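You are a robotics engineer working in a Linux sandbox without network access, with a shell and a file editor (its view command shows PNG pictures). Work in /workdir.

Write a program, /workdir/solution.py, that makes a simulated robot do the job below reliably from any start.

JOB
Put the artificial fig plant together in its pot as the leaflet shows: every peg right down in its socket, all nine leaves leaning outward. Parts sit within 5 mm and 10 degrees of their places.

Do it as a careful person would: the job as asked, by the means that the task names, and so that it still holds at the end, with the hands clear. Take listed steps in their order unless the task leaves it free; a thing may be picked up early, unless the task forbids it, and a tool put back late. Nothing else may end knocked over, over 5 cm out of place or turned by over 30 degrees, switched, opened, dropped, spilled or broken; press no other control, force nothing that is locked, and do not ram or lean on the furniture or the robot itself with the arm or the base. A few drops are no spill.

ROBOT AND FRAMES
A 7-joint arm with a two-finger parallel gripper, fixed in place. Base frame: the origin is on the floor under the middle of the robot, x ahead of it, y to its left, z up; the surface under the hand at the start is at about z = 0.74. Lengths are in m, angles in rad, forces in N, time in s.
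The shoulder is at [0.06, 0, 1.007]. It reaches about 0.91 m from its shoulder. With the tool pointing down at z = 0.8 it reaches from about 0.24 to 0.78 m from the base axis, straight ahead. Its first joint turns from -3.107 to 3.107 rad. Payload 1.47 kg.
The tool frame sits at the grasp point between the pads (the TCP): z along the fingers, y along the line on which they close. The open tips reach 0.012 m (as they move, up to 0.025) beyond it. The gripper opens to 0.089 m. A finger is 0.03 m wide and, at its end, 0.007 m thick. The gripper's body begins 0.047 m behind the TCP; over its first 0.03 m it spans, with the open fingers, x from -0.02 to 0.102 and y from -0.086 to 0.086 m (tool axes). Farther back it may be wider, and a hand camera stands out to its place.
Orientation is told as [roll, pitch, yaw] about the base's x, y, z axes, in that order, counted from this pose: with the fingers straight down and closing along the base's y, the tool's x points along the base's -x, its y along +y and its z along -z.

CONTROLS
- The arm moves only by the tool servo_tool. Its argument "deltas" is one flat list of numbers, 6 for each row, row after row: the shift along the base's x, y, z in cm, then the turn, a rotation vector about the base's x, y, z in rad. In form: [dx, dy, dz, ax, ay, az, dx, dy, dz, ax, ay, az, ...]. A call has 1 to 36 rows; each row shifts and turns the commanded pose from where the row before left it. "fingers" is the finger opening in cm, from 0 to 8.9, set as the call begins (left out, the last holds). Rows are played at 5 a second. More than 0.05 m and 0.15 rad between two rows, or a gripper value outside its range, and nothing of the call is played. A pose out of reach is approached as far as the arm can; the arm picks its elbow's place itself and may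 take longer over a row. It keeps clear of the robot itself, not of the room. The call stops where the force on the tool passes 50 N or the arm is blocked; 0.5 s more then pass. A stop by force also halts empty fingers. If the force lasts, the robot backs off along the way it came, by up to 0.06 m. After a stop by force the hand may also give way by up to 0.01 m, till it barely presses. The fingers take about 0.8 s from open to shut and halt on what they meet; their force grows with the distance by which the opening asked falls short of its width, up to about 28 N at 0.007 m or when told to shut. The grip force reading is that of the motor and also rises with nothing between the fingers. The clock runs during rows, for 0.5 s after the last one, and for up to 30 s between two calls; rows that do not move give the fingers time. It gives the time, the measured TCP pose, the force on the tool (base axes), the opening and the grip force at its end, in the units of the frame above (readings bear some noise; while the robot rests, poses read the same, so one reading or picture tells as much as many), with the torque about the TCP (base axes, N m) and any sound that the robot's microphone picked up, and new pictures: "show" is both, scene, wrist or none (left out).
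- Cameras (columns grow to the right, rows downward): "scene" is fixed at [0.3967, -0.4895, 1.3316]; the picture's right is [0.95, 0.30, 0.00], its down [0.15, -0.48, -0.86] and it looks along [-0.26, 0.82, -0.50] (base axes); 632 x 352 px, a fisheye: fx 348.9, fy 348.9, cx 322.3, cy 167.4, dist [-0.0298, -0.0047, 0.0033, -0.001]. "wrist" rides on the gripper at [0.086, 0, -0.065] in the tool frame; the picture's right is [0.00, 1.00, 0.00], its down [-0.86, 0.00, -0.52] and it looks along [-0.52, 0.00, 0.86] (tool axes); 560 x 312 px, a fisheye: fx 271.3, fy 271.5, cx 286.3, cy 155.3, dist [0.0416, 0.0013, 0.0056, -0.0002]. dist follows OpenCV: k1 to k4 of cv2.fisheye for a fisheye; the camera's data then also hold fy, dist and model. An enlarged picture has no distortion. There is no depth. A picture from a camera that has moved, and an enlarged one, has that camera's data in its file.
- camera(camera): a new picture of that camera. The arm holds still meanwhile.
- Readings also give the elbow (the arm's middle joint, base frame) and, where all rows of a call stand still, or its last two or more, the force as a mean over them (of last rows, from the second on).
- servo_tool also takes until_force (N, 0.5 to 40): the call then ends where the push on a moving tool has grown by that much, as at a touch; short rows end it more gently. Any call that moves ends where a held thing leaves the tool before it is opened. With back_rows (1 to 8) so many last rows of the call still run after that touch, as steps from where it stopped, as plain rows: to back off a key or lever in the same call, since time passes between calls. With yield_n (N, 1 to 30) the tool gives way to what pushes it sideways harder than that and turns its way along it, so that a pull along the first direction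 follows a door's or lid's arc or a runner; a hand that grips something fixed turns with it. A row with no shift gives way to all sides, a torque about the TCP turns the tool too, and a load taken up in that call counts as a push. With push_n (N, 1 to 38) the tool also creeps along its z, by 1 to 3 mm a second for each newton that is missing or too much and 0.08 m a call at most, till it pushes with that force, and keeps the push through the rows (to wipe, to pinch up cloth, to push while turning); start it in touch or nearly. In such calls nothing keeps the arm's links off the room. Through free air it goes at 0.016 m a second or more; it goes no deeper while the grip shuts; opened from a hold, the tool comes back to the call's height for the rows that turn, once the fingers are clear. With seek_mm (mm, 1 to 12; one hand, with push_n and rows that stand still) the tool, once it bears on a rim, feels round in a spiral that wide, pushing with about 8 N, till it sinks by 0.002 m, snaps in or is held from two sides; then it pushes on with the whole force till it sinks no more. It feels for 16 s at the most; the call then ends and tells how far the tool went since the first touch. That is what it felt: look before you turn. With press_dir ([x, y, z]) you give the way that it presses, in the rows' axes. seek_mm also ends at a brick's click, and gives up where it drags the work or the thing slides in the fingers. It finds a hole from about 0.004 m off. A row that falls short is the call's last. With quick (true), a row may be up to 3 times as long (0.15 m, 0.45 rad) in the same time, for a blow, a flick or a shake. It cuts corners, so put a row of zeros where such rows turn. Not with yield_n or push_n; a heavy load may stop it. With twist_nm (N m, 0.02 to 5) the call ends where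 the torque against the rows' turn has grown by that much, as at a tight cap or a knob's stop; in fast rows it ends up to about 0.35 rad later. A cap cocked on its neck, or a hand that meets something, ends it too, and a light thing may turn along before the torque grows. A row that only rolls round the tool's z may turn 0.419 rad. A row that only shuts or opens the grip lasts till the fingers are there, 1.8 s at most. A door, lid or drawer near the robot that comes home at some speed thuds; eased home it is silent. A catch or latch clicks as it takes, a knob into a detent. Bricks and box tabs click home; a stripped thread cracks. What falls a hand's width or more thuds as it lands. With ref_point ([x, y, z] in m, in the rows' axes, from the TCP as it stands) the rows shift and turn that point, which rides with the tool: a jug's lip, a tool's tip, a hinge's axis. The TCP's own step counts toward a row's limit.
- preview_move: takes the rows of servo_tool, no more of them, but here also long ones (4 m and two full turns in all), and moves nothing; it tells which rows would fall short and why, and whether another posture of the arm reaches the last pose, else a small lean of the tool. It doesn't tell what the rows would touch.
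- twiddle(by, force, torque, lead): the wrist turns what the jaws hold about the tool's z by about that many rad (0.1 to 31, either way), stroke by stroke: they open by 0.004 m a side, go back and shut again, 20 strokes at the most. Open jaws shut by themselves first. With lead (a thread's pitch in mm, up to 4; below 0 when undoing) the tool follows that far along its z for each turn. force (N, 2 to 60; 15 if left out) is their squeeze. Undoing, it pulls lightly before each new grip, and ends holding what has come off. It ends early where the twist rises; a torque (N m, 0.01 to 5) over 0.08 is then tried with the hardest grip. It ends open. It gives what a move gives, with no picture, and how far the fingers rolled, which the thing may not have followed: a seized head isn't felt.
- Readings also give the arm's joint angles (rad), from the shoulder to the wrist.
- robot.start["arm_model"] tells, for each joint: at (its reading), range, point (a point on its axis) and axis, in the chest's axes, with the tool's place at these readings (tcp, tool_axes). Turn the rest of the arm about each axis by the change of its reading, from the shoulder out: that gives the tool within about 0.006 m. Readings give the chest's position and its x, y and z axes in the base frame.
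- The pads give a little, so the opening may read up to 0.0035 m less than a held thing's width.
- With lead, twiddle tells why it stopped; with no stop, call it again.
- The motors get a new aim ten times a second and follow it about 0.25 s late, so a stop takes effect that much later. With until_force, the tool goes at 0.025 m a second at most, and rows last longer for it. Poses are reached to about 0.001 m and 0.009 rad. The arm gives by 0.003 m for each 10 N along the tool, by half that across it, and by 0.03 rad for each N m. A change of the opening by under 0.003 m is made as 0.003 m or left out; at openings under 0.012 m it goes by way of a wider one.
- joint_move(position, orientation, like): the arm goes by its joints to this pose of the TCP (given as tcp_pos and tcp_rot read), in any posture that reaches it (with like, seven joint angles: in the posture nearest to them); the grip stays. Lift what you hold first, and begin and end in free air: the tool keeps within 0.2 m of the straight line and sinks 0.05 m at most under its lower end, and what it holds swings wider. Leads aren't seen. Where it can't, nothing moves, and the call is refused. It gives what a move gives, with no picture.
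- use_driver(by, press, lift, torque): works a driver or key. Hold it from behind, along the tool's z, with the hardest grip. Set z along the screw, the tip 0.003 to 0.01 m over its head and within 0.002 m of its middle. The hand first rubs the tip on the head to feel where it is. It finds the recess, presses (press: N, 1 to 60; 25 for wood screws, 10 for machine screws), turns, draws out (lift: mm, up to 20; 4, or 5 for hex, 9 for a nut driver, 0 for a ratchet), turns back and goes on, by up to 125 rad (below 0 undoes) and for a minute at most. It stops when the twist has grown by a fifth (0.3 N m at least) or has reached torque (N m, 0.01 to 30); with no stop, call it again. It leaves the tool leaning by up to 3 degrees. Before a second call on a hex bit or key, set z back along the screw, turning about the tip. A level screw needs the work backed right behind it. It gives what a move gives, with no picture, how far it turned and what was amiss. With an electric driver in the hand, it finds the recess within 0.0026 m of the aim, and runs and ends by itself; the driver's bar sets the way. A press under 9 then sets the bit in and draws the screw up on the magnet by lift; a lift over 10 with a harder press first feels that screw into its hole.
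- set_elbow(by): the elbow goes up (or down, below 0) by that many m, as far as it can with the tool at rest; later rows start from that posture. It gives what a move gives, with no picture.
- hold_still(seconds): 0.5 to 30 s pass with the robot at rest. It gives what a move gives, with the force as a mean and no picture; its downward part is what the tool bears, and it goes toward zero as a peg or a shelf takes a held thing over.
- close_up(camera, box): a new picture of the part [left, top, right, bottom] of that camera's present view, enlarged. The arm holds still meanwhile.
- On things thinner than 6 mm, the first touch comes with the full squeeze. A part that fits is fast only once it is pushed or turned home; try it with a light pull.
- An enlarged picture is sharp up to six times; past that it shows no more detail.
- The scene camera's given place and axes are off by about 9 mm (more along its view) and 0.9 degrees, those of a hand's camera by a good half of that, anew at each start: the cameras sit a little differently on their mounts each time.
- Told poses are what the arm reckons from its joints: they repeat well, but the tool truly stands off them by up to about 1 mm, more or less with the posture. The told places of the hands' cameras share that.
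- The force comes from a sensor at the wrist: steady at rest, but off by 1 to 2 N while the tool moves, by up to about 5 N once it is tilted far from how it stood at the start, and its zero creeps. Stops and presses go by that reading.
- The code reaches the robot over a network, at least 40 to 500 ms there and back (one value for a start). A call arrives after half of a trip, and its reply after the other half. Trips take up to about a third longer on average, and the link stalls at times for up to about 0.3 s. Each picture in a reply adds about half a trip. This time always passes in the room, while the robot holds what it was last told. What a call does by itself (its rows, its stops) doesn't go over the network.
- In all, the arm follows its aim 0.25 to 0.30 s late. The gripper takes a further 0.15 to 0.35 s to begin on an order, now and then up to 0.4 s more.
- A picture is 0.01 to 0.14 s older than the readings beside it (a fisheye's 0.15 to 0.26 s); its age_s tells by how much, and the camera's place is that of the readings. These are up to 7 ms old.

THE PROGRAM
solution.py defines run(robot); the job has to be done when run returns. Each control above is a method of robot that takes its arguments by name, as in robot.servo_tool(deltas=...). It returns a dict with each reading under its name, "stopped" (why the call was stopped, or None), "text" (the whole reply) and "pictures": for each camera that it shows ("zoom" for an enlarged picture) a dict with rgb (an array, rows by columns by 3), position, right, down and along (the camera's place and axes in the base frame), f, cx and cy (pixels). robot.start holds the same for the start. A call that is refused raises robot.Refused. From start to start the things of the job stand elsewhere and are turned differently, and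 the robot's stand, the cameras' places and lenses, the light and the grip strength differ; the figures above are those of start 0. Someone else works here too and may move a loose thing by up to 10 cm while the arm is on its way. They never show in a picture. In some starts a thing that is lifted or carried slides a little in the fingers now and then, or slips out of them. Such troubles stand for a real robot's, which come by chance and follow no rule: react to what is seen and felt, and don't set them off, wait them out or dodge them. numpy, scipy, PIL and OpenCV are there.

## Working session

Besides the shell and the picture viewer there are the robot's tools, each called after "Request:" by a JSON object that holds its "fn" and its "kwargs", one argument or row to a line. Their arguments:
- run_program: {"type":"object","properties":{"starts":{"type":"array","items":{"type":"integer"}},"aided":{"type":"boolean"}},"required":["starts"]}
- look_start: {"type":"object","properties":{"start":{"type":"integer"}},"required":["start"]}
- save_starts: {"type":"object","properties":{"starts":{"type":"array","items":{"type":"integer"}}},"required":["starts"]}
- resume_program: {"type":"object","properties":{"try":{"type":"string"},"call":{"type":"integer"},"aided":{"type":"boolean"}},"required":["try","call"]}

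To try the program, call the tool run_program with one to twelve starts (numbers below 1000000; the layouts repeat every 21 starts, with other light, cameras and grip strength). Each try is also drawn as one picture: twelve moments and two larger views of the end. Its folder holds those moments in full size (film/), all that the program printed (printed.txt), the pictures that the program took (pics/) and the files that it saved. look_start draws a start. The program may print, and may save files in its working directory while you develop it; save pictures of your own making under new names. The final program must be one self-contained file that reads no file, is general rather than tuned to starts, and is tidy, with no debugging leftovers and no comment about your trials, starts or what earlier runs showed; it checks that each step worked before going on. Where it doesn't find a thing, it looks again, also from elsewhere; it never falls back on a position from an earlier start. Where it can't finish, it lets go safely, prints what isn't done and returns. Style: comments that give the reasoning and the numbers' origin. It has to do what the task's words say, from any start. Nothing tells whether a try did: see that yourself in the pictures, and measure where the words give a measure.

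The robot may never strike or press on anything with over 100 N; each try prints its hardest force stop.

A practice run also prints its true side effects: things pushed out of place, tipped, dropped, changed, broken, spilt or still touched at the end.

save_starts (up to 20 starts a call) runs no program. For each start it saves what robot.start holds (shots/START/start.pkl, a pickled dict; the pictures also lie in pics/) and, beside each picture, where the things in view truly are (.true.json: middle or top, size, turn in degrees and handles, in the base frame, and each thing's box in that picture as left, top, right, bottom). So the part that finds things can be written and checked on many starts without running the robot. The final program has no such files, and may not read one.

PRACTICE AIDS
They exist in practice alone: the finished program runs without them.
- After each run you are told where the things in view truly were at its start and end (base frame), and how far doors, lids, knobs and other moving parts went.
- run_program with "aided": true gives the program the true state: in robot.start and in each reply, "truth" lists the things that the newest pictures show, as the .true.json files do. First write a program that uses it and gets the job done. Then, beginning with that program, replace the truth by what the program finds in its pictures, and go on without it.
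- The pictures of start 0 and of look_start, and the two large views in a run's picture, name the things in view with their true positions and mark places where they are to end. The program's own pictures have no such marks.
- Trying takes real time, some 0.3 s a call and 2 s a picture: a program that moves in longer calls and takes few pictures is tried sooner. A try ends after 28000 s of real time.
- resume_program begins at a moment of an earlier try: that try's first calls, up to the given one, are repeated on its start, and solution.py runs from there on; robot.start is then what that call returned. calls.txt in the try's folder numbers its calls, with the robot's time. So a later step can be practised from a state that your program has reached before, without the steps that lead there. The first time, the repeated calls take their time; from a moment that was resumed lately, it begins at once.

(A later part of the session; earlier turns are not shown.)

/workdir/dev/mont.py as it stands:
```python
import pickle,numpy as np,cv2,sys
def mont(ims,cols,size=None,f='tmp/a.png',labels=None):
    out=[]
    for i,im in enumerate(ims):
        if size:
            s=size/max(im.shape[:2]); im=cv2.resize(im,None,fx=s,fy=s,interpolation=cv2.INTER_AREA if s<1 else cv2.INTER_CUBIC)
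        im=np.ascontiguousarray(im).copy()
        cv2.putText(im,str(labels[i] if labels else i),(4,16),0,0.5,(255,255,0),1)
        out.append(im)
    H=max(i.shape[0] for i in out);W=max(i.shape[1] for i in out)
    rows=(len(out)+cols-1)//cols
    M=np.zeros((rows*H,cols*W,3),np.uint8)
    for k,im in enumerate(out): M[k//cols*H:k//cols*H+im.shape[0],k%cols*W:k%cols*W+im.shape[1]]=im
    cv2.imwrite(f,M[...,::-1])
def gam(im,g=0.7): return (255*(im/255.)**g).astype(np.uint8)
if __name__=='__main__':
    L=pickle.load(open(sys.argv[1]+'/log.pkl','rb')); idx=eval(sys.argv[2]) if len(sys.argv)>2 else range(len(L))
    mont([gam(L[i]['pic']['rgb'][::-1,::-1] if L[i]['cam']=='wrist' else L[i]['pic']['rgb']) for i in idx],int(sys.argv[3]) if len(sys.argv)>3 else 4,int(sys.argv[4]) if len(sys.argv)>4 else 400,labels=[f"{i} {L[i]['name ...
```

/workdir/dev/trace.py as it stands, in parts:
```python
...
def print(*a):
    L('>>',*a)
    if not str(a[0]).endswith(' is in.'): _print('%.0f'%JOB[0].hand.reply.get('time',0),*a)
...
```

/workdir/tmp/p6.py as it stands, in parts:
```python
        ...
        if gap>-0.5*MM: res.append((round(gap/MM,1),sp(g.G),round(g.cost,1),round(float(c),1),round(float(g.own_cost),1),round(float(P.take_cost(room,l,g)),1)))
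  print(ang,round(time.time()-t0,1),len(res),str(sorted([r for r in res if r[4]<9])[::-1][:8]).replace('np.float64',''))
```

View /workdir/runs/015_start1/film.png

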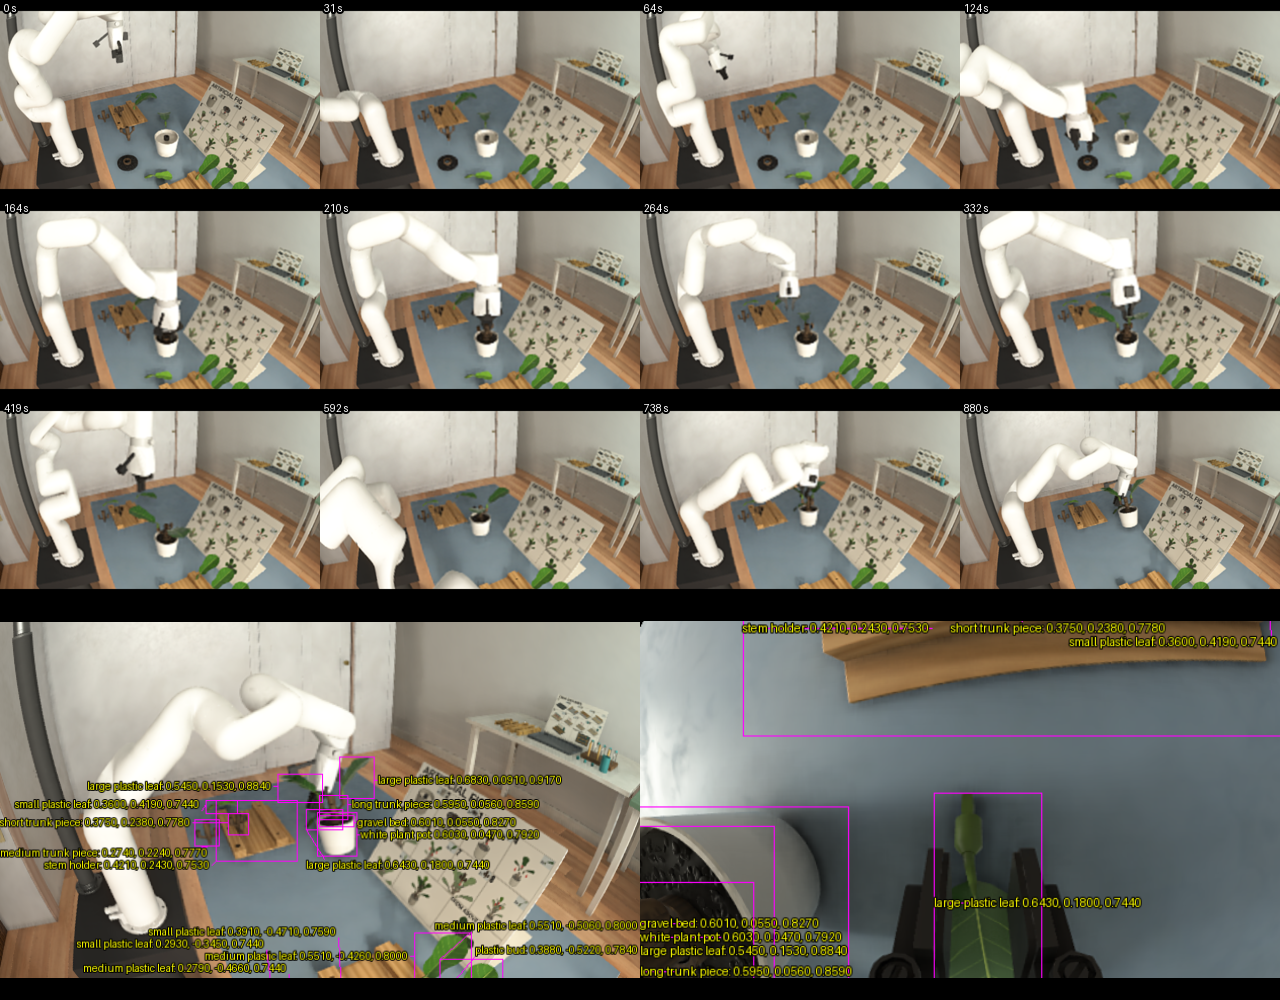

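```bash
cd /workdir/runs/015_start1 && sed -n '201,338p' log.txt | sed 's/np.float64//g; s/, /,/g; s/  */ /g' | cut -c1-160 | grep -v "truth.*leaf"; ls | head -30; ls pics | wc -l
```

```text
 277.5 #148 INSERT
 277.5 #149 servo 22 {} p [0.4763,-0.1147,0.9544] F [0.3,0.0,0.7] w 0.0125 
 282.9 #150 fit long trunk r5.0 a 0.94 [0.52,-0.32,-0.46,-0.02,0.01,-0.01]
 282.9 #150 fit large leaf r2.0 a 0.84 [-0.16,-0.11,-0.06,-0.04,-0.43,-0.16]
 282.9 #151 servo 7 {'until_force': 10} p [0.476,-0.1149,0.9294] F [0.4,0.0,0.9] w 0.0125 
 285.5 #152 fit long trunk r2.0 a 0.94 [0.28,-0.06,-0.06,0.02,-0.03,-0.02]
 285.5 #152 fit large leaf r2.0 a 0.89 [0.05,0.02,0.06,0.19,0.03,0.43]
 285.5 #153 servo 5 {'until_force': 10} p [0.4754,-0.1147,0.9216] F [0.4,-0.1,1.0] w 0.0125 
 287.4 #154 fit long trunk r1.5 a 0.95 [0.01,-0.08,-0.01,-0.03,0.02,0.0]
 287.4 #154 fit large leaf r2.0 a 0.87 [0.16,-0.01,-0.05,0.01,0.09,0.19]
 287.4 #155 servo 4 {'until_force': 10} p [0.4761,-0.115,0.9217] F [0.2,0.0,0.8] w 0.0125 
 289.1 #156 fit long trunk r1.5 a 0.95 [0.08,-0.13,0.03,-0.02,-0.02,-0.03]
 289.1 #156 fit large leaf r2.0 a 0.83 [0.11,0.0,-0.03,0.0,-0.15,-0.02]
 289.1 #157 servo 18 {'until_force': 6} p [0.4761,-0.1153,0.9043] F [-0.2,0.3,1.8] w 0.0125 stopped in row 18: the force on the tool changed by as much as was a
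 293.7 #158 fit long trunk r2.0 a 0.95 [-0.27,-0.02,0.05,-0.33,0.34,0.1]
 293.7 #158 fit large leaf r2.0 a 0.86 [0.42,-0.02,-0.18,-0.32,-1.03,-0.5]
 293.7 #158 LET_GO 0.0173
 293.7 #159 servo 2 {} p [0.4761,-0.1153,0.9043] F [0.0,0.3,1.6] w 0.0125 
 295.0 #160 servo 1 {'fingers': 1.73} p [0.4761,-0.1153,0.9043] F [0.4,0.1,0.8] w 0.0173 
 296.3 #161 servo 11 {} p [0.4884,-0.1249,0.9471] F [0.3,-0.1,0.6] w 0.0173 
 299.2 #162 fit long trunk r2.0 a 0.96 [0.34,0.48,0.46,-1.66,1.58,2.09]
 299.2 #162 fit large leaf r3.0 a 0.97 [0.63,0.65,0.13,0.35,3.07,0.67]
 299.2 #162 sits large leaf [-1.21,-0.17,1.22,-0.48,-0.69,-2.05] lean 2.0
 299.2 #162 >> The large leaf is in.
 299.2 #162 TAKE large leaf [0.473 0.243 0.766] tilt 3 True
 299.2 #163 servo 36 {'fingers': 2.03} p [0.4544,0.3236,0.9611] F [0.1,0.0,0.9] w 0.02 
 307.6 #164 servo 6 {'fingers': 2.03} p [0.4545,0.323,0.8739] F [0.2,0.0,0.5] w 0.02 
 309.5 #166 fit large leaf r6.0 a 0.89 [-0.49,0.86,0.24,0.62,-0.01,0.67]
 309.5 #167 servo 5 {'fingers': 2.03} p [0.459,0.2426,0.8407] F [0.2,0.4,0.8] w 0.02 
 311.7 #168 fit large leaf r4.0 a 0.91 [0.89,0.96] [-0.21,0.11,0.25,-0.01,0.13,-0.04]
 311.7 #169 servo 7 {'until_force': 10} p [0.4616,0.243,0.811] F [0.1,0.1,0.9] w 0.02 
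 314.4 #170 fit large leaf r2.0 a 0.90 [0.89,0.93] [-0.01,-0.01,0.09,-0.02,0.06,-0.01]
 314.4 #171 servo 5 {'until_force': 10} p [0.4645,0.2431,0.7965] F [0.0,-0.1,0.6] w 0.02 
 316.5 #172 fit large leaf r1.5 a 0.91 [0.89,0.96] [0.32,-0.22,-0.31,-0.03,-0.14,0.04]
 316.5 #173 servo 4 {'until_force': 10} p [0.4633,0.2429,0.7954] F [-0.1,-0.1,0.6] w 0.02 
 318.3 #174 fit large leaf r1.5 a 0.91 [0.89,0.97] [0.06,-0.04,-0.07,-0.01,-0.03,-0.0]
 318.3 #175 servo 4 {'until_force': 10} p [0.4646,0.2431,0.7964] F [-0.1,0.0,0.7] w 0.02 
 320.0 #175 PINCH large leaf [0.472 0.243 0.766] tilt 3 spin -0 pitch 10
 320.0 #176 servo 1 {'fingers': 0.0} p [0.4646,0.2431,0.7964] F [0.1,0.0,0.7] w 0.0125 
 321.2 #177 servo 8 {} p [0.4669,0.2427,0.8411] F [0.2,0.0,0.7] w 0.0125 
 323.5 #178 fit large leaf r2.0 a 0.89 [-0.77,0.06,-0.37,-0.82,0.15,0.87]
 323.5 #178 INSERT
 323.5 #179 servo 36 {} p [0.4888,-0.1497,0.9574] F [0.1,0.1,0.6] w 0.0125 
 331.8 #180 fit long trunk r5.0 a 0.91 [-0.24,0.16,0.18,-0.03,0.21,0.01]
 331.8 #180 fit large leaf r2.0 a 0.91 [0.22,-0.1,-0.11,-0.0,-0.17,0.18]
 331.8 #181 servo 7 {'until_force': 10} p [0.4898,-0.1522,0.9332] F [0.3,0.0,0.9] w 0.0125 
 334.3 #182 fit long trunk r2.0 a 0.91 [0.19,-0.03,0.08,0.09,-0.0,-0.11]
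 334.3 #182 fit large leaf r2.0 a 0.87 [0.41,0.05,-0.28,0.03,0.35,0.05]
 334.3 #183 servo 5 {'until_force': 10} p [0.49,-0.1515,0.9252] F [0.3,0.1,0.8] w 0.0125 
 336.2 #184 fit long trunk r1.5 a 0.93 [-0.09,0.02,-0.04,0.04,-0.05,0.05]
 336.2 #184 fit large leaf r2.0 a 0.94 [-0.1,-0.02,0.08,-0.0,0.45,0.23]
 336.2 #185 servo 4 {'until_force': 10} p [0.49,-0.1515,0.9252] F [0.3,0.0,0.9] w 0.0125 
 338.0 #186 fit long trunk r1.5 a 0.95 [-0.03,0.02,0.0,-0.0,0.02,-0.02]
 338.0 #186 fit large leaf r2.0 a 0.95 [-0.17,-0.02,0.08,0.03,-0.1,-0.21]
 338.0 #187 servo 4 {'until_force': 10} p [0.4895,-0.1509,0.9253] F [0.3,0.3,0.7] w 0.0125 
 339.7 #188 fit long trunk r1.5 a 0.94 [0.14,-0.06,-0.19,0.0,0.04,0.07]
 339.7 #188 fit large leaf r2.0 a 0.92 [0.28,0.03,-0.18,-0.0,0.3,-0.09]
 339.7 #189 servo 18 {'until_force': 6} p [0.4912,-0.1532,0.9062] F [0.4,-1.7,3.5] w 0.0125 
 344.2 #190 fit long trunk r2.0 a 0.97 [-0.04,-0.08,-0.19,1.29,-1.6,-0.06]
 344.2 #190 fit large leaf r2.0 a 0.96 [0.39,0.01,-0.06,-0.08,-1.9,-0.32]
 344.2 #190 LET_GO 0.0173
 344.2 #191 servo 2 {} p [0.4913,-0.1535,0.9061] F [0.3,-1.2,3.4] w 0.0125 
 345.6 #192 servo 1 {'fingers': 1.73} p [0.4911,-0.153,0.9053] F [0.2,-0.2,0.9] w 0.0173 
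 346.9 #193 servo 11 {} p [0.49,-0.1421,0.9494] F [0.2,-0.2,0.7] w 0.0173 
 349.8 #194 fit long trunk r2.0 a 0.49 [0.46,0.18,0.24,0.34,0.18,1.75]
 349.8 #194 fit long trunk r6.0 a 0.95 [-1.24,0.49,0.24,-1.67,-2.34,-1.78]
 349.8 #194 fit large leaf r3.0 a 0.96 [0.96,-1.95,0.31,1.16,2.54,-0.2]
 349.8 #194 sits large leaf [-1.21,-0.17,1.22,-0.48,-0.69,-2.05] lean 2.9
 349.8 #194 >> Setback: the large leaf did not stay in its socket.
 349.8 #194 SEARCH
 349.8 #195 servo 1 {'fingers': 0.0} p [0.4899,-0.1421,0.9493] F [0.2,-0.1,0.8] w 0.0 
 351.4 #196 servo 9 {} p [0.4398,-0.159,0.9831] F [0.1,-0.2,0.8] w 0.0 
 353.9 #198 servo 11 {} p [0.5127,-0.152,0.9835] F [0.0,0.1,0.9] w 0.0 
 357.0 #200 servo 11 {} p [0.5554,-0.2105,0.9825] F [0.1,0.2,0.8] w 0.0 
 360.0 #202 servo 11 {} p [0.5244,-0.2768,0.9824] F [0.2,0.3,0.7] w 0.0 
 363.1 #204 servo 11 {} p [0.4523,-0.2842,0.9828] F [0.3,0.0,0.9] w 0.0 
 366.2 #206 servo 11 {} p [0.4091,-0.2246,0.9834] F [0.1,-0.2,0.8] w 0.0 
 369.3 #208 servo 4 {} p [0.448,-0.229,0.9827] F [0.1,0.1,0.7] w 0.0 
 372.2 #210 servo 11 {} p [0.4909,-0.2878,0.9829] F [0.1,0.1,0.7] w 0.0 
 375.3 #212 servo 11 {} p [0.5641,-0.2788,0.9826] F [0.0,0.0,1.0] w 0.0 
 378.4 #214 servo 11 {} p [0.5908,-0.2117,0.9825] F [0.2,-0.4,0.7] w 0.0 
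 381.5 #216 servo 11 {} p [0.5479,-0.1535,0.9828] F [0.1,-0.3,0.6] w 0.0 
 384.6 #218 servo 11 {} p [0.4758,-0.1634,0.9824] F [0.0,-0.1,0.6] w 0.0 
 387.7 #220 servo 8 {} p [0.2887,-0.1557,0.9829] F [0.3,-0.1,0.8] w 0.0 
 392.8 #222 servo 11 {} p [0.3605,-0.1612,0.9834] F [-0.2,0.0,0.8] w 0.0 
 395.9 #224 servo 11 {} p [0.3917,-0.2278,0.9822] F [0.1,-0.1,0.6] w 0.0 
 399.0 #226 servo 11 {} p [0.3504,-0.2875,0.9833] F [0.2,0.3,0.7] w 0.0 
 402.1 #228 servo 11 {} p [0.2779,-0.28,0.983] F [0.3,0.0,0.9] w 0.0 
 405.1 #230 servo 16 {} p [0.2476,-0.2143,0.9831] F [0.3,-0.2,0.6] w 0.0 
 409.2 #232 servo 13 {} p [0.4173,-0.0739,1.0624] F [0.0,-0.1,0.9] w 0.0 
 419.2 #234 servo 11 {} p [0.5179,-0.0934,0.983] F [-0.1,-0.1,0.9] w 0.0 
 422.3 #236 servo 11 {} p [0.581,-0.0589,0.9833] F [-0.1,-0.4,0.6] w 0.0 
 425.4 #238 servo 11 {} p [0.5829,0.0132,0.9821] F [0.1,-0.2,0.6] w 0.0 
 428.6 #240 servo 11 {} p [0.5219,0.0512,0.9826] F [0.2,-0.1,0.8] w 0.0 
 431.7 #242 servo 11 {} p [0.4589,0.0179,0.9828] F [-0.1,-0.3,0.8] w 0.0 
 434.8 #244 servo 23 {} p [0.4933,-0.3535,0.9826] F [0.1,0.0,0.7] w 0.0 
 447.0 #246 servo 25 {} p [0.5659,-0.3647,0.9834] F [0.0,-0.3,0.4] w 0.0 
 453.3 #248 servo 11 {} p [0.5909,-0.4328,0.982] F [0.0,-0.3,0.6] w 0.0 
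 456.4 #250 servo 11 {} p [0.5451,-0.4882,0.9831] F [0.1,0.0,0.8] w 0.0 
 459.4 #252 servo 11 {} p [0.4733,-0.4774,0.9819] F [0.0,-0.2,0.7] w 0.0 
 462.5 #254 servo 11 {} p [0.4477,-0.4096,0.9834] F [-0.1,-0.3,0.7] w 0.0 
 465.6 #256 servo 14 {} p [0.649,-0.2371,0.982] F [-0.4,0.0,0.7] w 0.0 
 473.5 #258 servo 36 {} p [0.6668,-0.1843,1.0312] F [-0.1,0.1,0.4] w 0.0 
 481.7 #259 servo 16 {} p [0.6703,-0.1683,0.9829] F [0.0,0.1,0.7] w 0.0 
 485.6 #261 servo 20 {} p [0.2596,0.0194,0.9835] F [0.2,-0.3,0.5] w 0.0 
 490.9 #263 servo 11 {} p [0.3247,0.051,0.9827] F [-0.1,-0.1,0.7] w 0.0 
 493.9 #265 servo 11 {} p [0.3844,0.0111,0.9827] F [-0.1,0.2,0.8] w 0.0 
 497.0 #267 servo 11 {} p [0.4142,-0.0853,1.0631] F [-0.1,0.3,0.5] w 0.0 
 500.1 #269 servo 11 {} p [0.3145,-0.0933,0.9829] F [0.1,0.1,0.7] w 0.0 
 503.1 #271 servo 11 {} p [0.2538,-0.0533,0.9828] F [0.2,0.0,0.5] w 0.0 
 506.2 #273 servo 28 {} p [0.2535,-0.3931,0.9827] F [-0.2,0.0,0.9] w 0.0 
 513.3 #275 servo 11 {} p [0.2626,-0.4649,0.9819] F [-0.2,0.0,0.7] w 0.0 
 516.4 #277 servo 17 {} p [0.3283,-0.4922,0.983] F [0.0,-0.1,0.9] w 0.0 
 520.7 #279 servo 16 {} p [0.3863,-0.4489,0.9832] F [-0.1,-0.2,0.5] w 0.0 
 524.7 #281 servo 16 {} p [0.3774,-0.3766,0.9825] F [0.2,-0.2,0.7] w 0.0 
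 528.8 #283 servo 18 {} p [0.3098,-0.3492,0.9828] F [-0.2,0.0,0.6] w 0.0 
 533.3 #285 servo 24 {} p [0.6576,0.0165,0.9824] F [-0.1,0.1,0.9] w 0.0 
 533.3 #285 truth white plant pot [0.536,0.015,0.784] 0
 533.3 #285 truth gravel bed [0.536,0.016,0.82] 0
 533.3 #285 truth long trunk piece [0.532,0.022,0.852] 2
 539.5 #287 servo 11 {} p [0.7213,0.0515,0.9833] F [-0.3,0.0,0.7] w 0.0 
 542.5 #289 servo 36 {} p [0.659,-0.0531,1.0317] F [0.1,0.1,1.1] w 0.0 
 550.7 #290 servo 7 {} p [0.656,-0.0553,0.9827] F [-0.1,0.1,1.0] w 0.0 
 552.8 #291 things holder [0.422 0.242 0.752] 0; holder [ 0.461 -0.427 0.752] 0; leaflet [ 0.724 -0.265 0.876] 0; large leaf [0.609 0.385 0.743] 41; small leaf 
calls.txt
film
film.png
log.txt
pics
printed.txt
solution.py
state_110.pkl
state_133.pkl
state_162.pkl
state_194.pkl
state_291.pkl
state_314.pkl
state_332.pkl
state_334.pkl
state_335.pkl
state_336.pkl
state_344.pkl
state_357.pkl
state_381.pkl
state_391.pkl
state_416.pkl
state_42.pkl
state_429.pkl
state_450.pkl
state_53.pkl
state_84.pkl
v001_42_survey_pot.jpg
v002_42_survey_holder.jpg
v003_42_survey_holder.jpg
432
```

```bash
cd /workdir/runs/015_start1 && sed -n '140,152p' log.txt | sed 's/np.float64//g; s/, /,/g; s/  */ /g' | cut -c1-160; sed -n '100,112p' calls.txt | cut -c1-140
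cat > /workdir/solution.py <<'EOF'
def run(robot):
    def show(tag, r):
        print(tag, r['tcp_pos'], r['wrist_force'], r['width'], r['stopped'], r.get('sound'), [ (t['name'],t['centre'],t.get('tilt')) for t in r.get('truth') or [] if 'long' in t['name'] or 'pot' in t['name']])
        if 'ound' in r['text'] or 'click' in r['text']: print(r['text'][:600])
    show('start', robot.start)
    show('push', robot.servo_tool(deltas=[0]*6*12, push_n=33, press_dir=[0,0,-1]))
    show('push', robot.servo_tool(deltas=[0]*6*6, push_n=33, press_dir=[0,0,-1], show='wrist'))
    for k in range(6):
        show('pull', robot.servo_tool(deltas=[0,0,0.15,0,0,0]*2+[0]*12, show='wrist' if k==5 else 'none'))
EOF
```

```text
 205.2 #104 fit pot r1.5 a 0.98 [-0.34,-0.04,-0.01,-0.0,-0.02,-0.01]
 205.2 #104 fit long trunk r2.0 a 0.97 [-0.01,-0.01,0.01,-0.02,0.01,-0.0]
 205.2 #105 servo 22 {'until_force': 6} p [0.4959,-0.1292,0.9045] F [-0.3,-0.5,0.9] w 0.0208 stopped in row 21: the force on the tool changed by as much as was 
 205.2 #105 truth long trunk piece [0.504,-0.126,0.851] 0
 210.4 #106 fit pot r2.0 a 0.97 [-0.05,0.1,-0.14,-0.06,0.0,-0.07]
 210.4 #106 fit long trunk r2.0 a 0.96 [-0.02,-0.0,0.06,-0.03,0.32,-0.03]
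 210.4 #106 LET_GO 0.028560000000000002
 210.4 #107 servo 2 {} p [0.4959,-0.1293,0.9045] F [-0.3,-0.2,0.7] w 0.0208 
 211.8 #108 servo 1 {'fingers': 2.86} p [0.4959,-0.1293,0.9046] F [-0.2,-0.4,0.5] w 0.0288 
 213.1 #109 servo 11 {} p [0.4962,-0.1292,0.9491] F [0.1,-0.2,0.1] w 0.0288 
 215.9 #110 fit pot r2.0 a 0.95 [0.1,0.07,0.08,0.01,-0.01,-0.04]
 215.9 #110 fit long trunk r3.0 a 0.96 [0.05,0.02,0.14,-0.18,-0.0,-0.0]
 215.9 #110 sits long trunk [-0.18,0.01,-0.09,0.05,0.08,0.4] lean 0.1
100 200.9 s close_up
101 203.3 s servo_tool
102 203.4 s close_up
103 205.2 s servo_tool
104 205.4 s close_up
105 210.4 s servo_tool
106 210.6 s close_up
107 211.8 s servo_tool
108 213.1 s servo_tool
109 215.9 s servo_tool
110 216.0 s close_up
111 223.6 s servo_tool
112 223.7 s camera
```

Request:
{"fn": "resume_program", "kwargs": {
  "try": "015_start1",
  "call": 106,
  "aided": true
}}

```text
start 1: the program ran to its end; ended at 225 s after 8 calls; force stops 0; side effects: fig trunk0 is still touched; picture: runs/016_start1/film.png
truly, at the start (base frame, m): white plant pot middle [0.496, -0.13, 0.784], turned -95.0 degrees; gravel bed middle [0.309, -0.127, 0.748], turned -119.0 degrees; long trunk piece middle [0.361, 0.007, 0.782], turned -101.0 degrees; large plastic leaf middle [0.602, 0.092, 0.744], turned 68.0 degrees; large plastic leaf middle [0.527, 0.243, 0.797], turned 0.0 degrees; large plastic leaf middle [0.608, 0.386, 0.744], turned -26.0 degrees; medium trunk piece middle [0.274, 0.224, 0.777], turned 17.0 degrees; medium plastic leaf middle [0.551, -0.346, 0.8], turned 0.0 degrees; medium plastic leaf middle [0.551, -0.426, 0.8], turned 0.0 degrees; medium plastic leaf middle [0.551, -0.506, 0.8], turned 0.0 degrees; short trunk piece middle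 [0.375, 0.238, 0.778], turned 153.0 degrees; small plastic leaf middle [0.394, -0.254, 0.744], turned -24.0 degrees; small plastic leaf middle [0.293, -0.345, 0.744], turned 45.0 degrees; small plastic leaf middle [0.391, -0.471, 0.759], turned -4.0 degrees; plastic bud middle [0.388, -0.522, 0.784], turned -90.0 degrees; stem holder middle [0.422, 0.243, 0.753], turned -90.0 degrees
truly, at the end (base frame, m): white plant pot middle [0.496, -0.13, 0.784], turned -96.0 degrees; gravel bed middle [0.495, -0.13, 0.82], turned -23.0 degrees; long trunk piece middle [0.504, -0.126, 0.851], turned 24.0 degrees; large plastic leaf middle [0.602, 0.092, 0.744], turned 68.0 degrees; large plastic leaf middle [0.527, 0.243, 0.797], turned 0.0 degrees; large plastic leaf middle [0.608, 0.386, 0.744], turned -26.0 degrees; medium trunk piece middle [0.274, 0.224, 0.777], turned 17.0 degrees; medium plastic leaf middle [0.551, -0.346, 0.8], turned 0.0 degrees; medium plastic leaf middle [0.551, -0.426, 0.8], turned 0.0 degrees; medium plastic leaf middle [0.551, -0.506, 0.8], turned 0.0 degrees; short trunk piece middle [0.375, 0.238, 0.778], turned 153.0 degrees; small plastic leaf middle [0.394, -0.254, 0.744], turned -24.0 degrees; small plastic leaf middle [0.293, -0.345, 0.744], turned 45.0 degrees; small plastic leaf middle [0.391, -0.471, 0.759], turned -4.0 degrees; plastic bud middle [0.388, -0.522, 0.784], turned -90.0 degrees; leaflet middle [0.726, -0.266, 0.873], turned -91.0 degrees
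start [0.496, -0.1292, 0.9044] [-0.3, -0.4, 0.9] 0.0208 None None [('white plant pot', [0.496, -0.13, 0.784], 0), ('long trunk piece', [0.504, -0.126, 0.851], 0)]
push [0.4982, -0.129, 0.8969] [-10.2, 1.9, 30.3] 0.0211 None None [('white plant pot', [0.496, -0.13, 0.785], 0), ('long trunk piece', [0.505, -0.127, 0.851], 2)]
push [0.4982, -0.1292, 0.8966] [-10.7, 3.5, 31.7] 0.0211 None None [('white plant pot', [0.496, -0.13, 0.785], 0), ('long trunk piece', [0.505, -0.127, 0.851], 1)]
pull [0.4977, -0.1291, 0.8965] [-9.1, 1.5, 27.0] 0.0208 None None [('white plant pot', [0.496, -0.13, 0.784], 0), ('long trunk piece', [0.505, -0.127, 0.851], 1)]
pull [0.4977, -0.129, 0.8965] [-6.9, 0.7, 21.6] 0.0208 None None [('white plant pot', [0.496, -0.13, 0.784], 0), ('long trunk piece', [0.505, -0.127, 0.851], 1)]
pull [0.4975, -0.1288, 0.8965] [-4.3, 0.1, 16.3] 0.0208 None None [('white plant pot', [0.496, -0.13, 0.784], 0), ('long trunk piece', [0.505, -0.127, 0.851], 1)]
pull [0.4973, -0.1287, 0.8965] [-1.9, -0.4, 10.8] 0.0208 None None [('white plant pot', [0.496, -0.13, 0.784], 0), ('long trunk piece', [0.505, -0.127, 0.851], 1)]
pull [0.4973, -0.1287, 0.8965] [-0.8, -0.7, 6.1] 0.0208 None None [('white plant pot', [0.496, -0.13, 0.784], 0), ('long trunk piece', [0.505, -0.127, 0.851], 1)]
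pull [0.4968, -0.1286, 0.8967] [1.5, -1.3, 0.6] 0.0208 None None [('white plant pot', [0.496, -0.13, 0.784], 0), ('long trunk piece', [0.504, -0.126, 0.851], 1)]
```

```bash
ls /workdir/runs | tail -3
```

```text
014_start1
015_start1
016_start1
```

```bash
cat > /workdir/solution.py <<'EOF'
def run(robot):
    def show(tag, r):
        print(tag, r['tcp_pos'], r['wrist_force'], r['width'], r['stopped'], r.get('sound'), [ (t['name'],t['centre'],t.get('tilt')) for t in r.get('truth') or [] if 'long' in t['name'] or 'pot' in t['name']])
    show('push', robot.servo_tool(deltas=[0]*6*12, push_n=33, press_dir=[0,0,-1]))
    for k in range(5):
        show('pull', robot.servo_tool(deltas=[0,0,0.3,0,0,0]*2+[0]*12, show='wrist' if k>2 else 'none'))
EOF
```

```text
(no output)
```

Request:
{"fn": "resume_program", "kwargs": {
  "try": "015_start1",
  "call": 106,
  "aided": true
}}

```text
start 1: the program ran to its end; ended at 221 s after 6 calls; force stops 0; side effects: fig trunk0 is still touched; picture: runs/017_start1/film.png
truly, at the start (base frame, m): white plant pot middle [0.496, -0.13, 0.784], turned -95.0 degrees; gravel bed middle [0.309, -0.127, 0.748], turned -119.0 degrees; long trunk piece middle [0.361, 0.007, 0.782], turned -101.0 degrees; large plastic leaf middle [0.602, 0.092, 0.744], turned 68.0 degrees; large plastic leaf middle [0.527, 0.243, 0.797], turned 0.0 degrees; large plastic leaf middle [0.608, 0.386, 0.744], turned -26.0 degrees; medium trunk piece middle [0.274, 0.224, 0.777], turned 17.0 degrees; medium plastic leaf middle [0.551, -0.346, 0.8], turned 0.0 degrees; medium plastic leaf middle [0.551, -0.426, 0.8], turned 0.0 degrees; medium plastic leaf middle [0.551, -0.506, 0.8], turned 0.0 degrees; short trunk piece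 middle [0.375, 0.238, 0.778], turned 153.0 degrees; small plastic leaf middle [0.394, -0.254, 0.744], turned -24.0 degrees; small plastic leaf middle [0.293, -0.345, 0.744], turned 45.0 degrees; small plastic leaf middle [0.391, -0.471, 0.759], turned -4.0 degrees; plastic bud middle [0.388, -0.522, 0.784], turned -90.0 degrees; stem holder middle [0.422, 0.243, 0.753], turned -90.0 degrees
truly, at the end (base frame, m): white plant pot middle [0.496, -0.13, 0.784], turned -95.0 degrees; gravel bed middle [0.495, -0.13, 0.82], turned -23.0 degrees; long trunk piece middle [0.504, -0.126, 0.863], turned 23.0 degrees; large plastic leaf middle [0.602, 0.092, 0.744], turned 68.0 degrees; large plastic leaf middle [0.527, 0.243, 0.797], turned 0.0 degrees; large plastic leaf middle [0.608, 0.386, 0.744], turned -26.0 degrees; medium trunk piece middle [0.274, 0.224, 0.777], turned 17.0 degrees; medium plastic leaf middle [0.551, -0.346, 0.8], turned 0.0 degrees; medium plastic leaf middle [0.551, -0.426, 0.8], turned 0.0 degrees; medium plastic leaf middle [0.551, -0.506, 0.8], turned 0.0 degrees; short trunk piece middle [0.375, 0.238, 0.778], turned 153.0 degrees; small plastic leaf middle [0.394, -0.254, 0.744], turned -24.0 degrees; small plastic leaf middle [0.293, -0.345, 0.744], turned 45.0 degrees; small plastic leaf middle [0.391, -0.471, 0.759], turned -4.0 degrees; plastic bud middle [0.388, -0.522, 0.784], turned -90.0 degrees; leaflet middle [0.726, -0.266, 0.873], turned -91.0 degrees
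push [0.4985, -0.1295, 0.898] [-9.9, 3.1, 30.5] 0.0211 None None [('white plant pot', [0.496, -0.13, 0.785], 0), ('long trunk piece', [0.505, -0.127, 0.851], 2)]
pull [0.4976, -0.1293, 0.8978] [-7.1, 1.1, 21.5] 0.0208 None None [('white plant pot', [0.496, -0.13, 0.784], 0), ('long trunk piece', [0.505, -0.127, 0.851], 1)]
pull [0.4973, -0.1291, 0.8978] [-2.4, 0.3, 9.7] 0.0208 None None [('white plant pot', [0.496, -0.13, 0.784], 0), ('long trunk piece', [0.505, -0.127, 0.851], 1)]
pull [0.4969, -0.1286, 0.8978] [1.1, -0.8, 0.6] 0.0208 None None [('white plant pot', [0.496, -0.13, 0.784], 0), ('long trunk piece', [0.504, -0.126, 0.851], 1)]
pull [0.4966, -0.1287, 0.9037] [0.7, -0.8, 0.2] 0.0208 None None [('white plant pot', [0.496, -0.13, 0.784], 0), ('long trunk piece', [0.504, -0.126, 0.857], 1)]
pull [0.4967, -0.1287, 0.9101] [0.3, -0.4, 0.1] 0.0208 None None [('white plant pot', [0.496, -0.13, 0.784], 0), ('long trunk piece', [0.504, -0.126, 0.863], 1)]
```

```bash
cd /workdir/runs/015_start1 && sed -n '44,63p' log.txt | sed 's/np.float64//g; s/, /,/g; s/  */ /g' | cut -c1-160; ls v*gauge* v*_162_* v*_194_*; ls pics | sed -n '38,56p' | tr '\n' ' '; cat ../../dev/vm.py; cd /workdir; python - <<'EOF'
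import cv2,glob,numpy as np
fs=sorted(glob.glob('runs/015_start1/v*gauge*'))+sorted(glob.glob('runs/015_start1/v*_162_*'))+sorted(glob.glob('runs/015_start1/v*_194_*'))
ims=[cv2.imread(f) for f in fs]; print([i.shape for i in ims])
cv2.imwrite('tmp/a.png',np.hstack([cv2.resize(i,(600,600)) for i in ims]))
EOF
```

```text
 66.0 #42 fit holder r2.0 a 0.75 [0.69,0.73,0.85,0.73] [-0.08,-0.09,-0.02,0.08,0.04,-0.04]
 66.0 #42 things pot [ 0.496 -0.13 0.785] 0; holder [0.422 0.242 0.752] 0; holder [ 0.461 -0.427 0.752] 0; leaflet [ 0.724 -0.265 0.876] 0; large leaf [0.602 0.
 66.0 #42 camera [-4.06,-1.36,11.9,-0.01,-0.29,-0.01] table 0.7400
 66.0 #42 GAUGE
 66.0 #43 servo 1 {'fingers': 3.0} p [0.3132,0.2881,1.0001] F [0.4,0.3,0.1] w 0.0301 
 78.2 #44 servo 22 {} p [0.4865,-0.1357,0.9199] F [0.2,0.2,0.0] w 0.0301 
 83.4 #46 servo 21 {} p [0.5007,-0.1392,0.9199] F [0.2,0.0,-0.2] w 0.0301 
 88.4 #48 servo 20 {} p [0.5021,-0.1262,0.9197] F [-0.1,0.1,0.1] w 0.0301 
 93.3 #50 servo 21 {} p [0.4907,-0.1234,0.9195] F [-0.4,-0.1,0.0] w 0.0301 
 98.4 #51 fit pot r8.0 a 0.75 [0.48,0.72,0.89,0.92] [0.39,0.51,0.65,-0.29,-0.29,-0.03]
 98.4 #52 servo 1 {'fingers': 2.0} p [0.4898,-0.1233,0.9193] F [-0.1,0.1,0.1] w 0.02 
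 100.1 #53 fit pot r1.5 a 0.83 [0.63,0.96,0.91,0.84] [0.0,0.0,0.04,0.06,0.06,0.04]
 100.1 #53 fit pot r1.5 a 0.82 [0.62,0.96,0.91,0.81] [0.0,0.0,0.04,0.07,0.04,0.16]
 100.1 #53 fit pot r1.5 a 0.82 [0.63,0.96,0.9,0.8] [0.01,-0.0,0.05,0.08,0.02,0.36]
 100.1 #53 fit pot r1.5 a 0.82 [0.63,0.96,0.89,0.81] [0.01,-0.01,0.05,0.08,0.0,0.49]
 100.1 #53 fit pot r1.5 a 0.83 [0.64,0.96,0.89,0.83] [0.0,-0.0,0.05,0.08,-0.02,0.44]
 100.1 #53 fit pot r1.5 a 0.82 [0.63,0.93,0.88,0.82] [0.0,-0.01,0.05,0.07,-0.04,0.56]
 100.1 #53 fit pot r1.5 a 0.83 [0.64,0.95,0.91,0.83] [0.0,-0.01,0.05,0.06,-0.06,0.55]
 100.1 #53 fit pot r1.5 a 0.84 [0.63,0.97,0.92,0.83] [0.0,0.0,0.04,0.05,-0.07,1.27]
 100.1 #53 camera [-4.28,-1.67,11.31,-0.06,-0.29,-0.06] table 0.7410
v004_51_gauge_pot.jpg
v046_162_let_go_long_trunk.jpg
v059_194_let_go_long_trunk.jpg
042_wrist.png 045_wrist.json 045_wrist.png 048_wrist.json 048_wrist.png 050_wrist.json 050_wrist.png 055_zoom.json 055_zoom.png 058_zoom.json 058_zoom.png 060_zoom.json 060_zoom.png 063_zoom.json 063_zoom.png 065_zoom.json 065_zoom.png 069_wrist.json 069_wrist.png import sys,glob,cv2; sys.path.insert(0,'/workdir/dev')
from mont import mont
fs=sorted(glob.glob(sys.argv[1]+'/v*.jpg')); idx=eval(sys.argv[2]) if len(sys.argv)>2 else range(len(fs))
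if isinstance(idx,str): fs=[f for f in fs if idx in f]
else: fs=[fs[i] for i in idx if i<len(fs)]
mont([cv2.imread(f)[...,::-1] for f in fs],int(sys.argv[3]) if len(sys.argv)>3 else 4,int(sys.argv[4]) if len(sys.argv)>4 else 400,labels=[f.split('/')[-1][1:-4] for f in fs])
[(560, 560, 3), (560, 560, 3), (560, 560, 3)]
```

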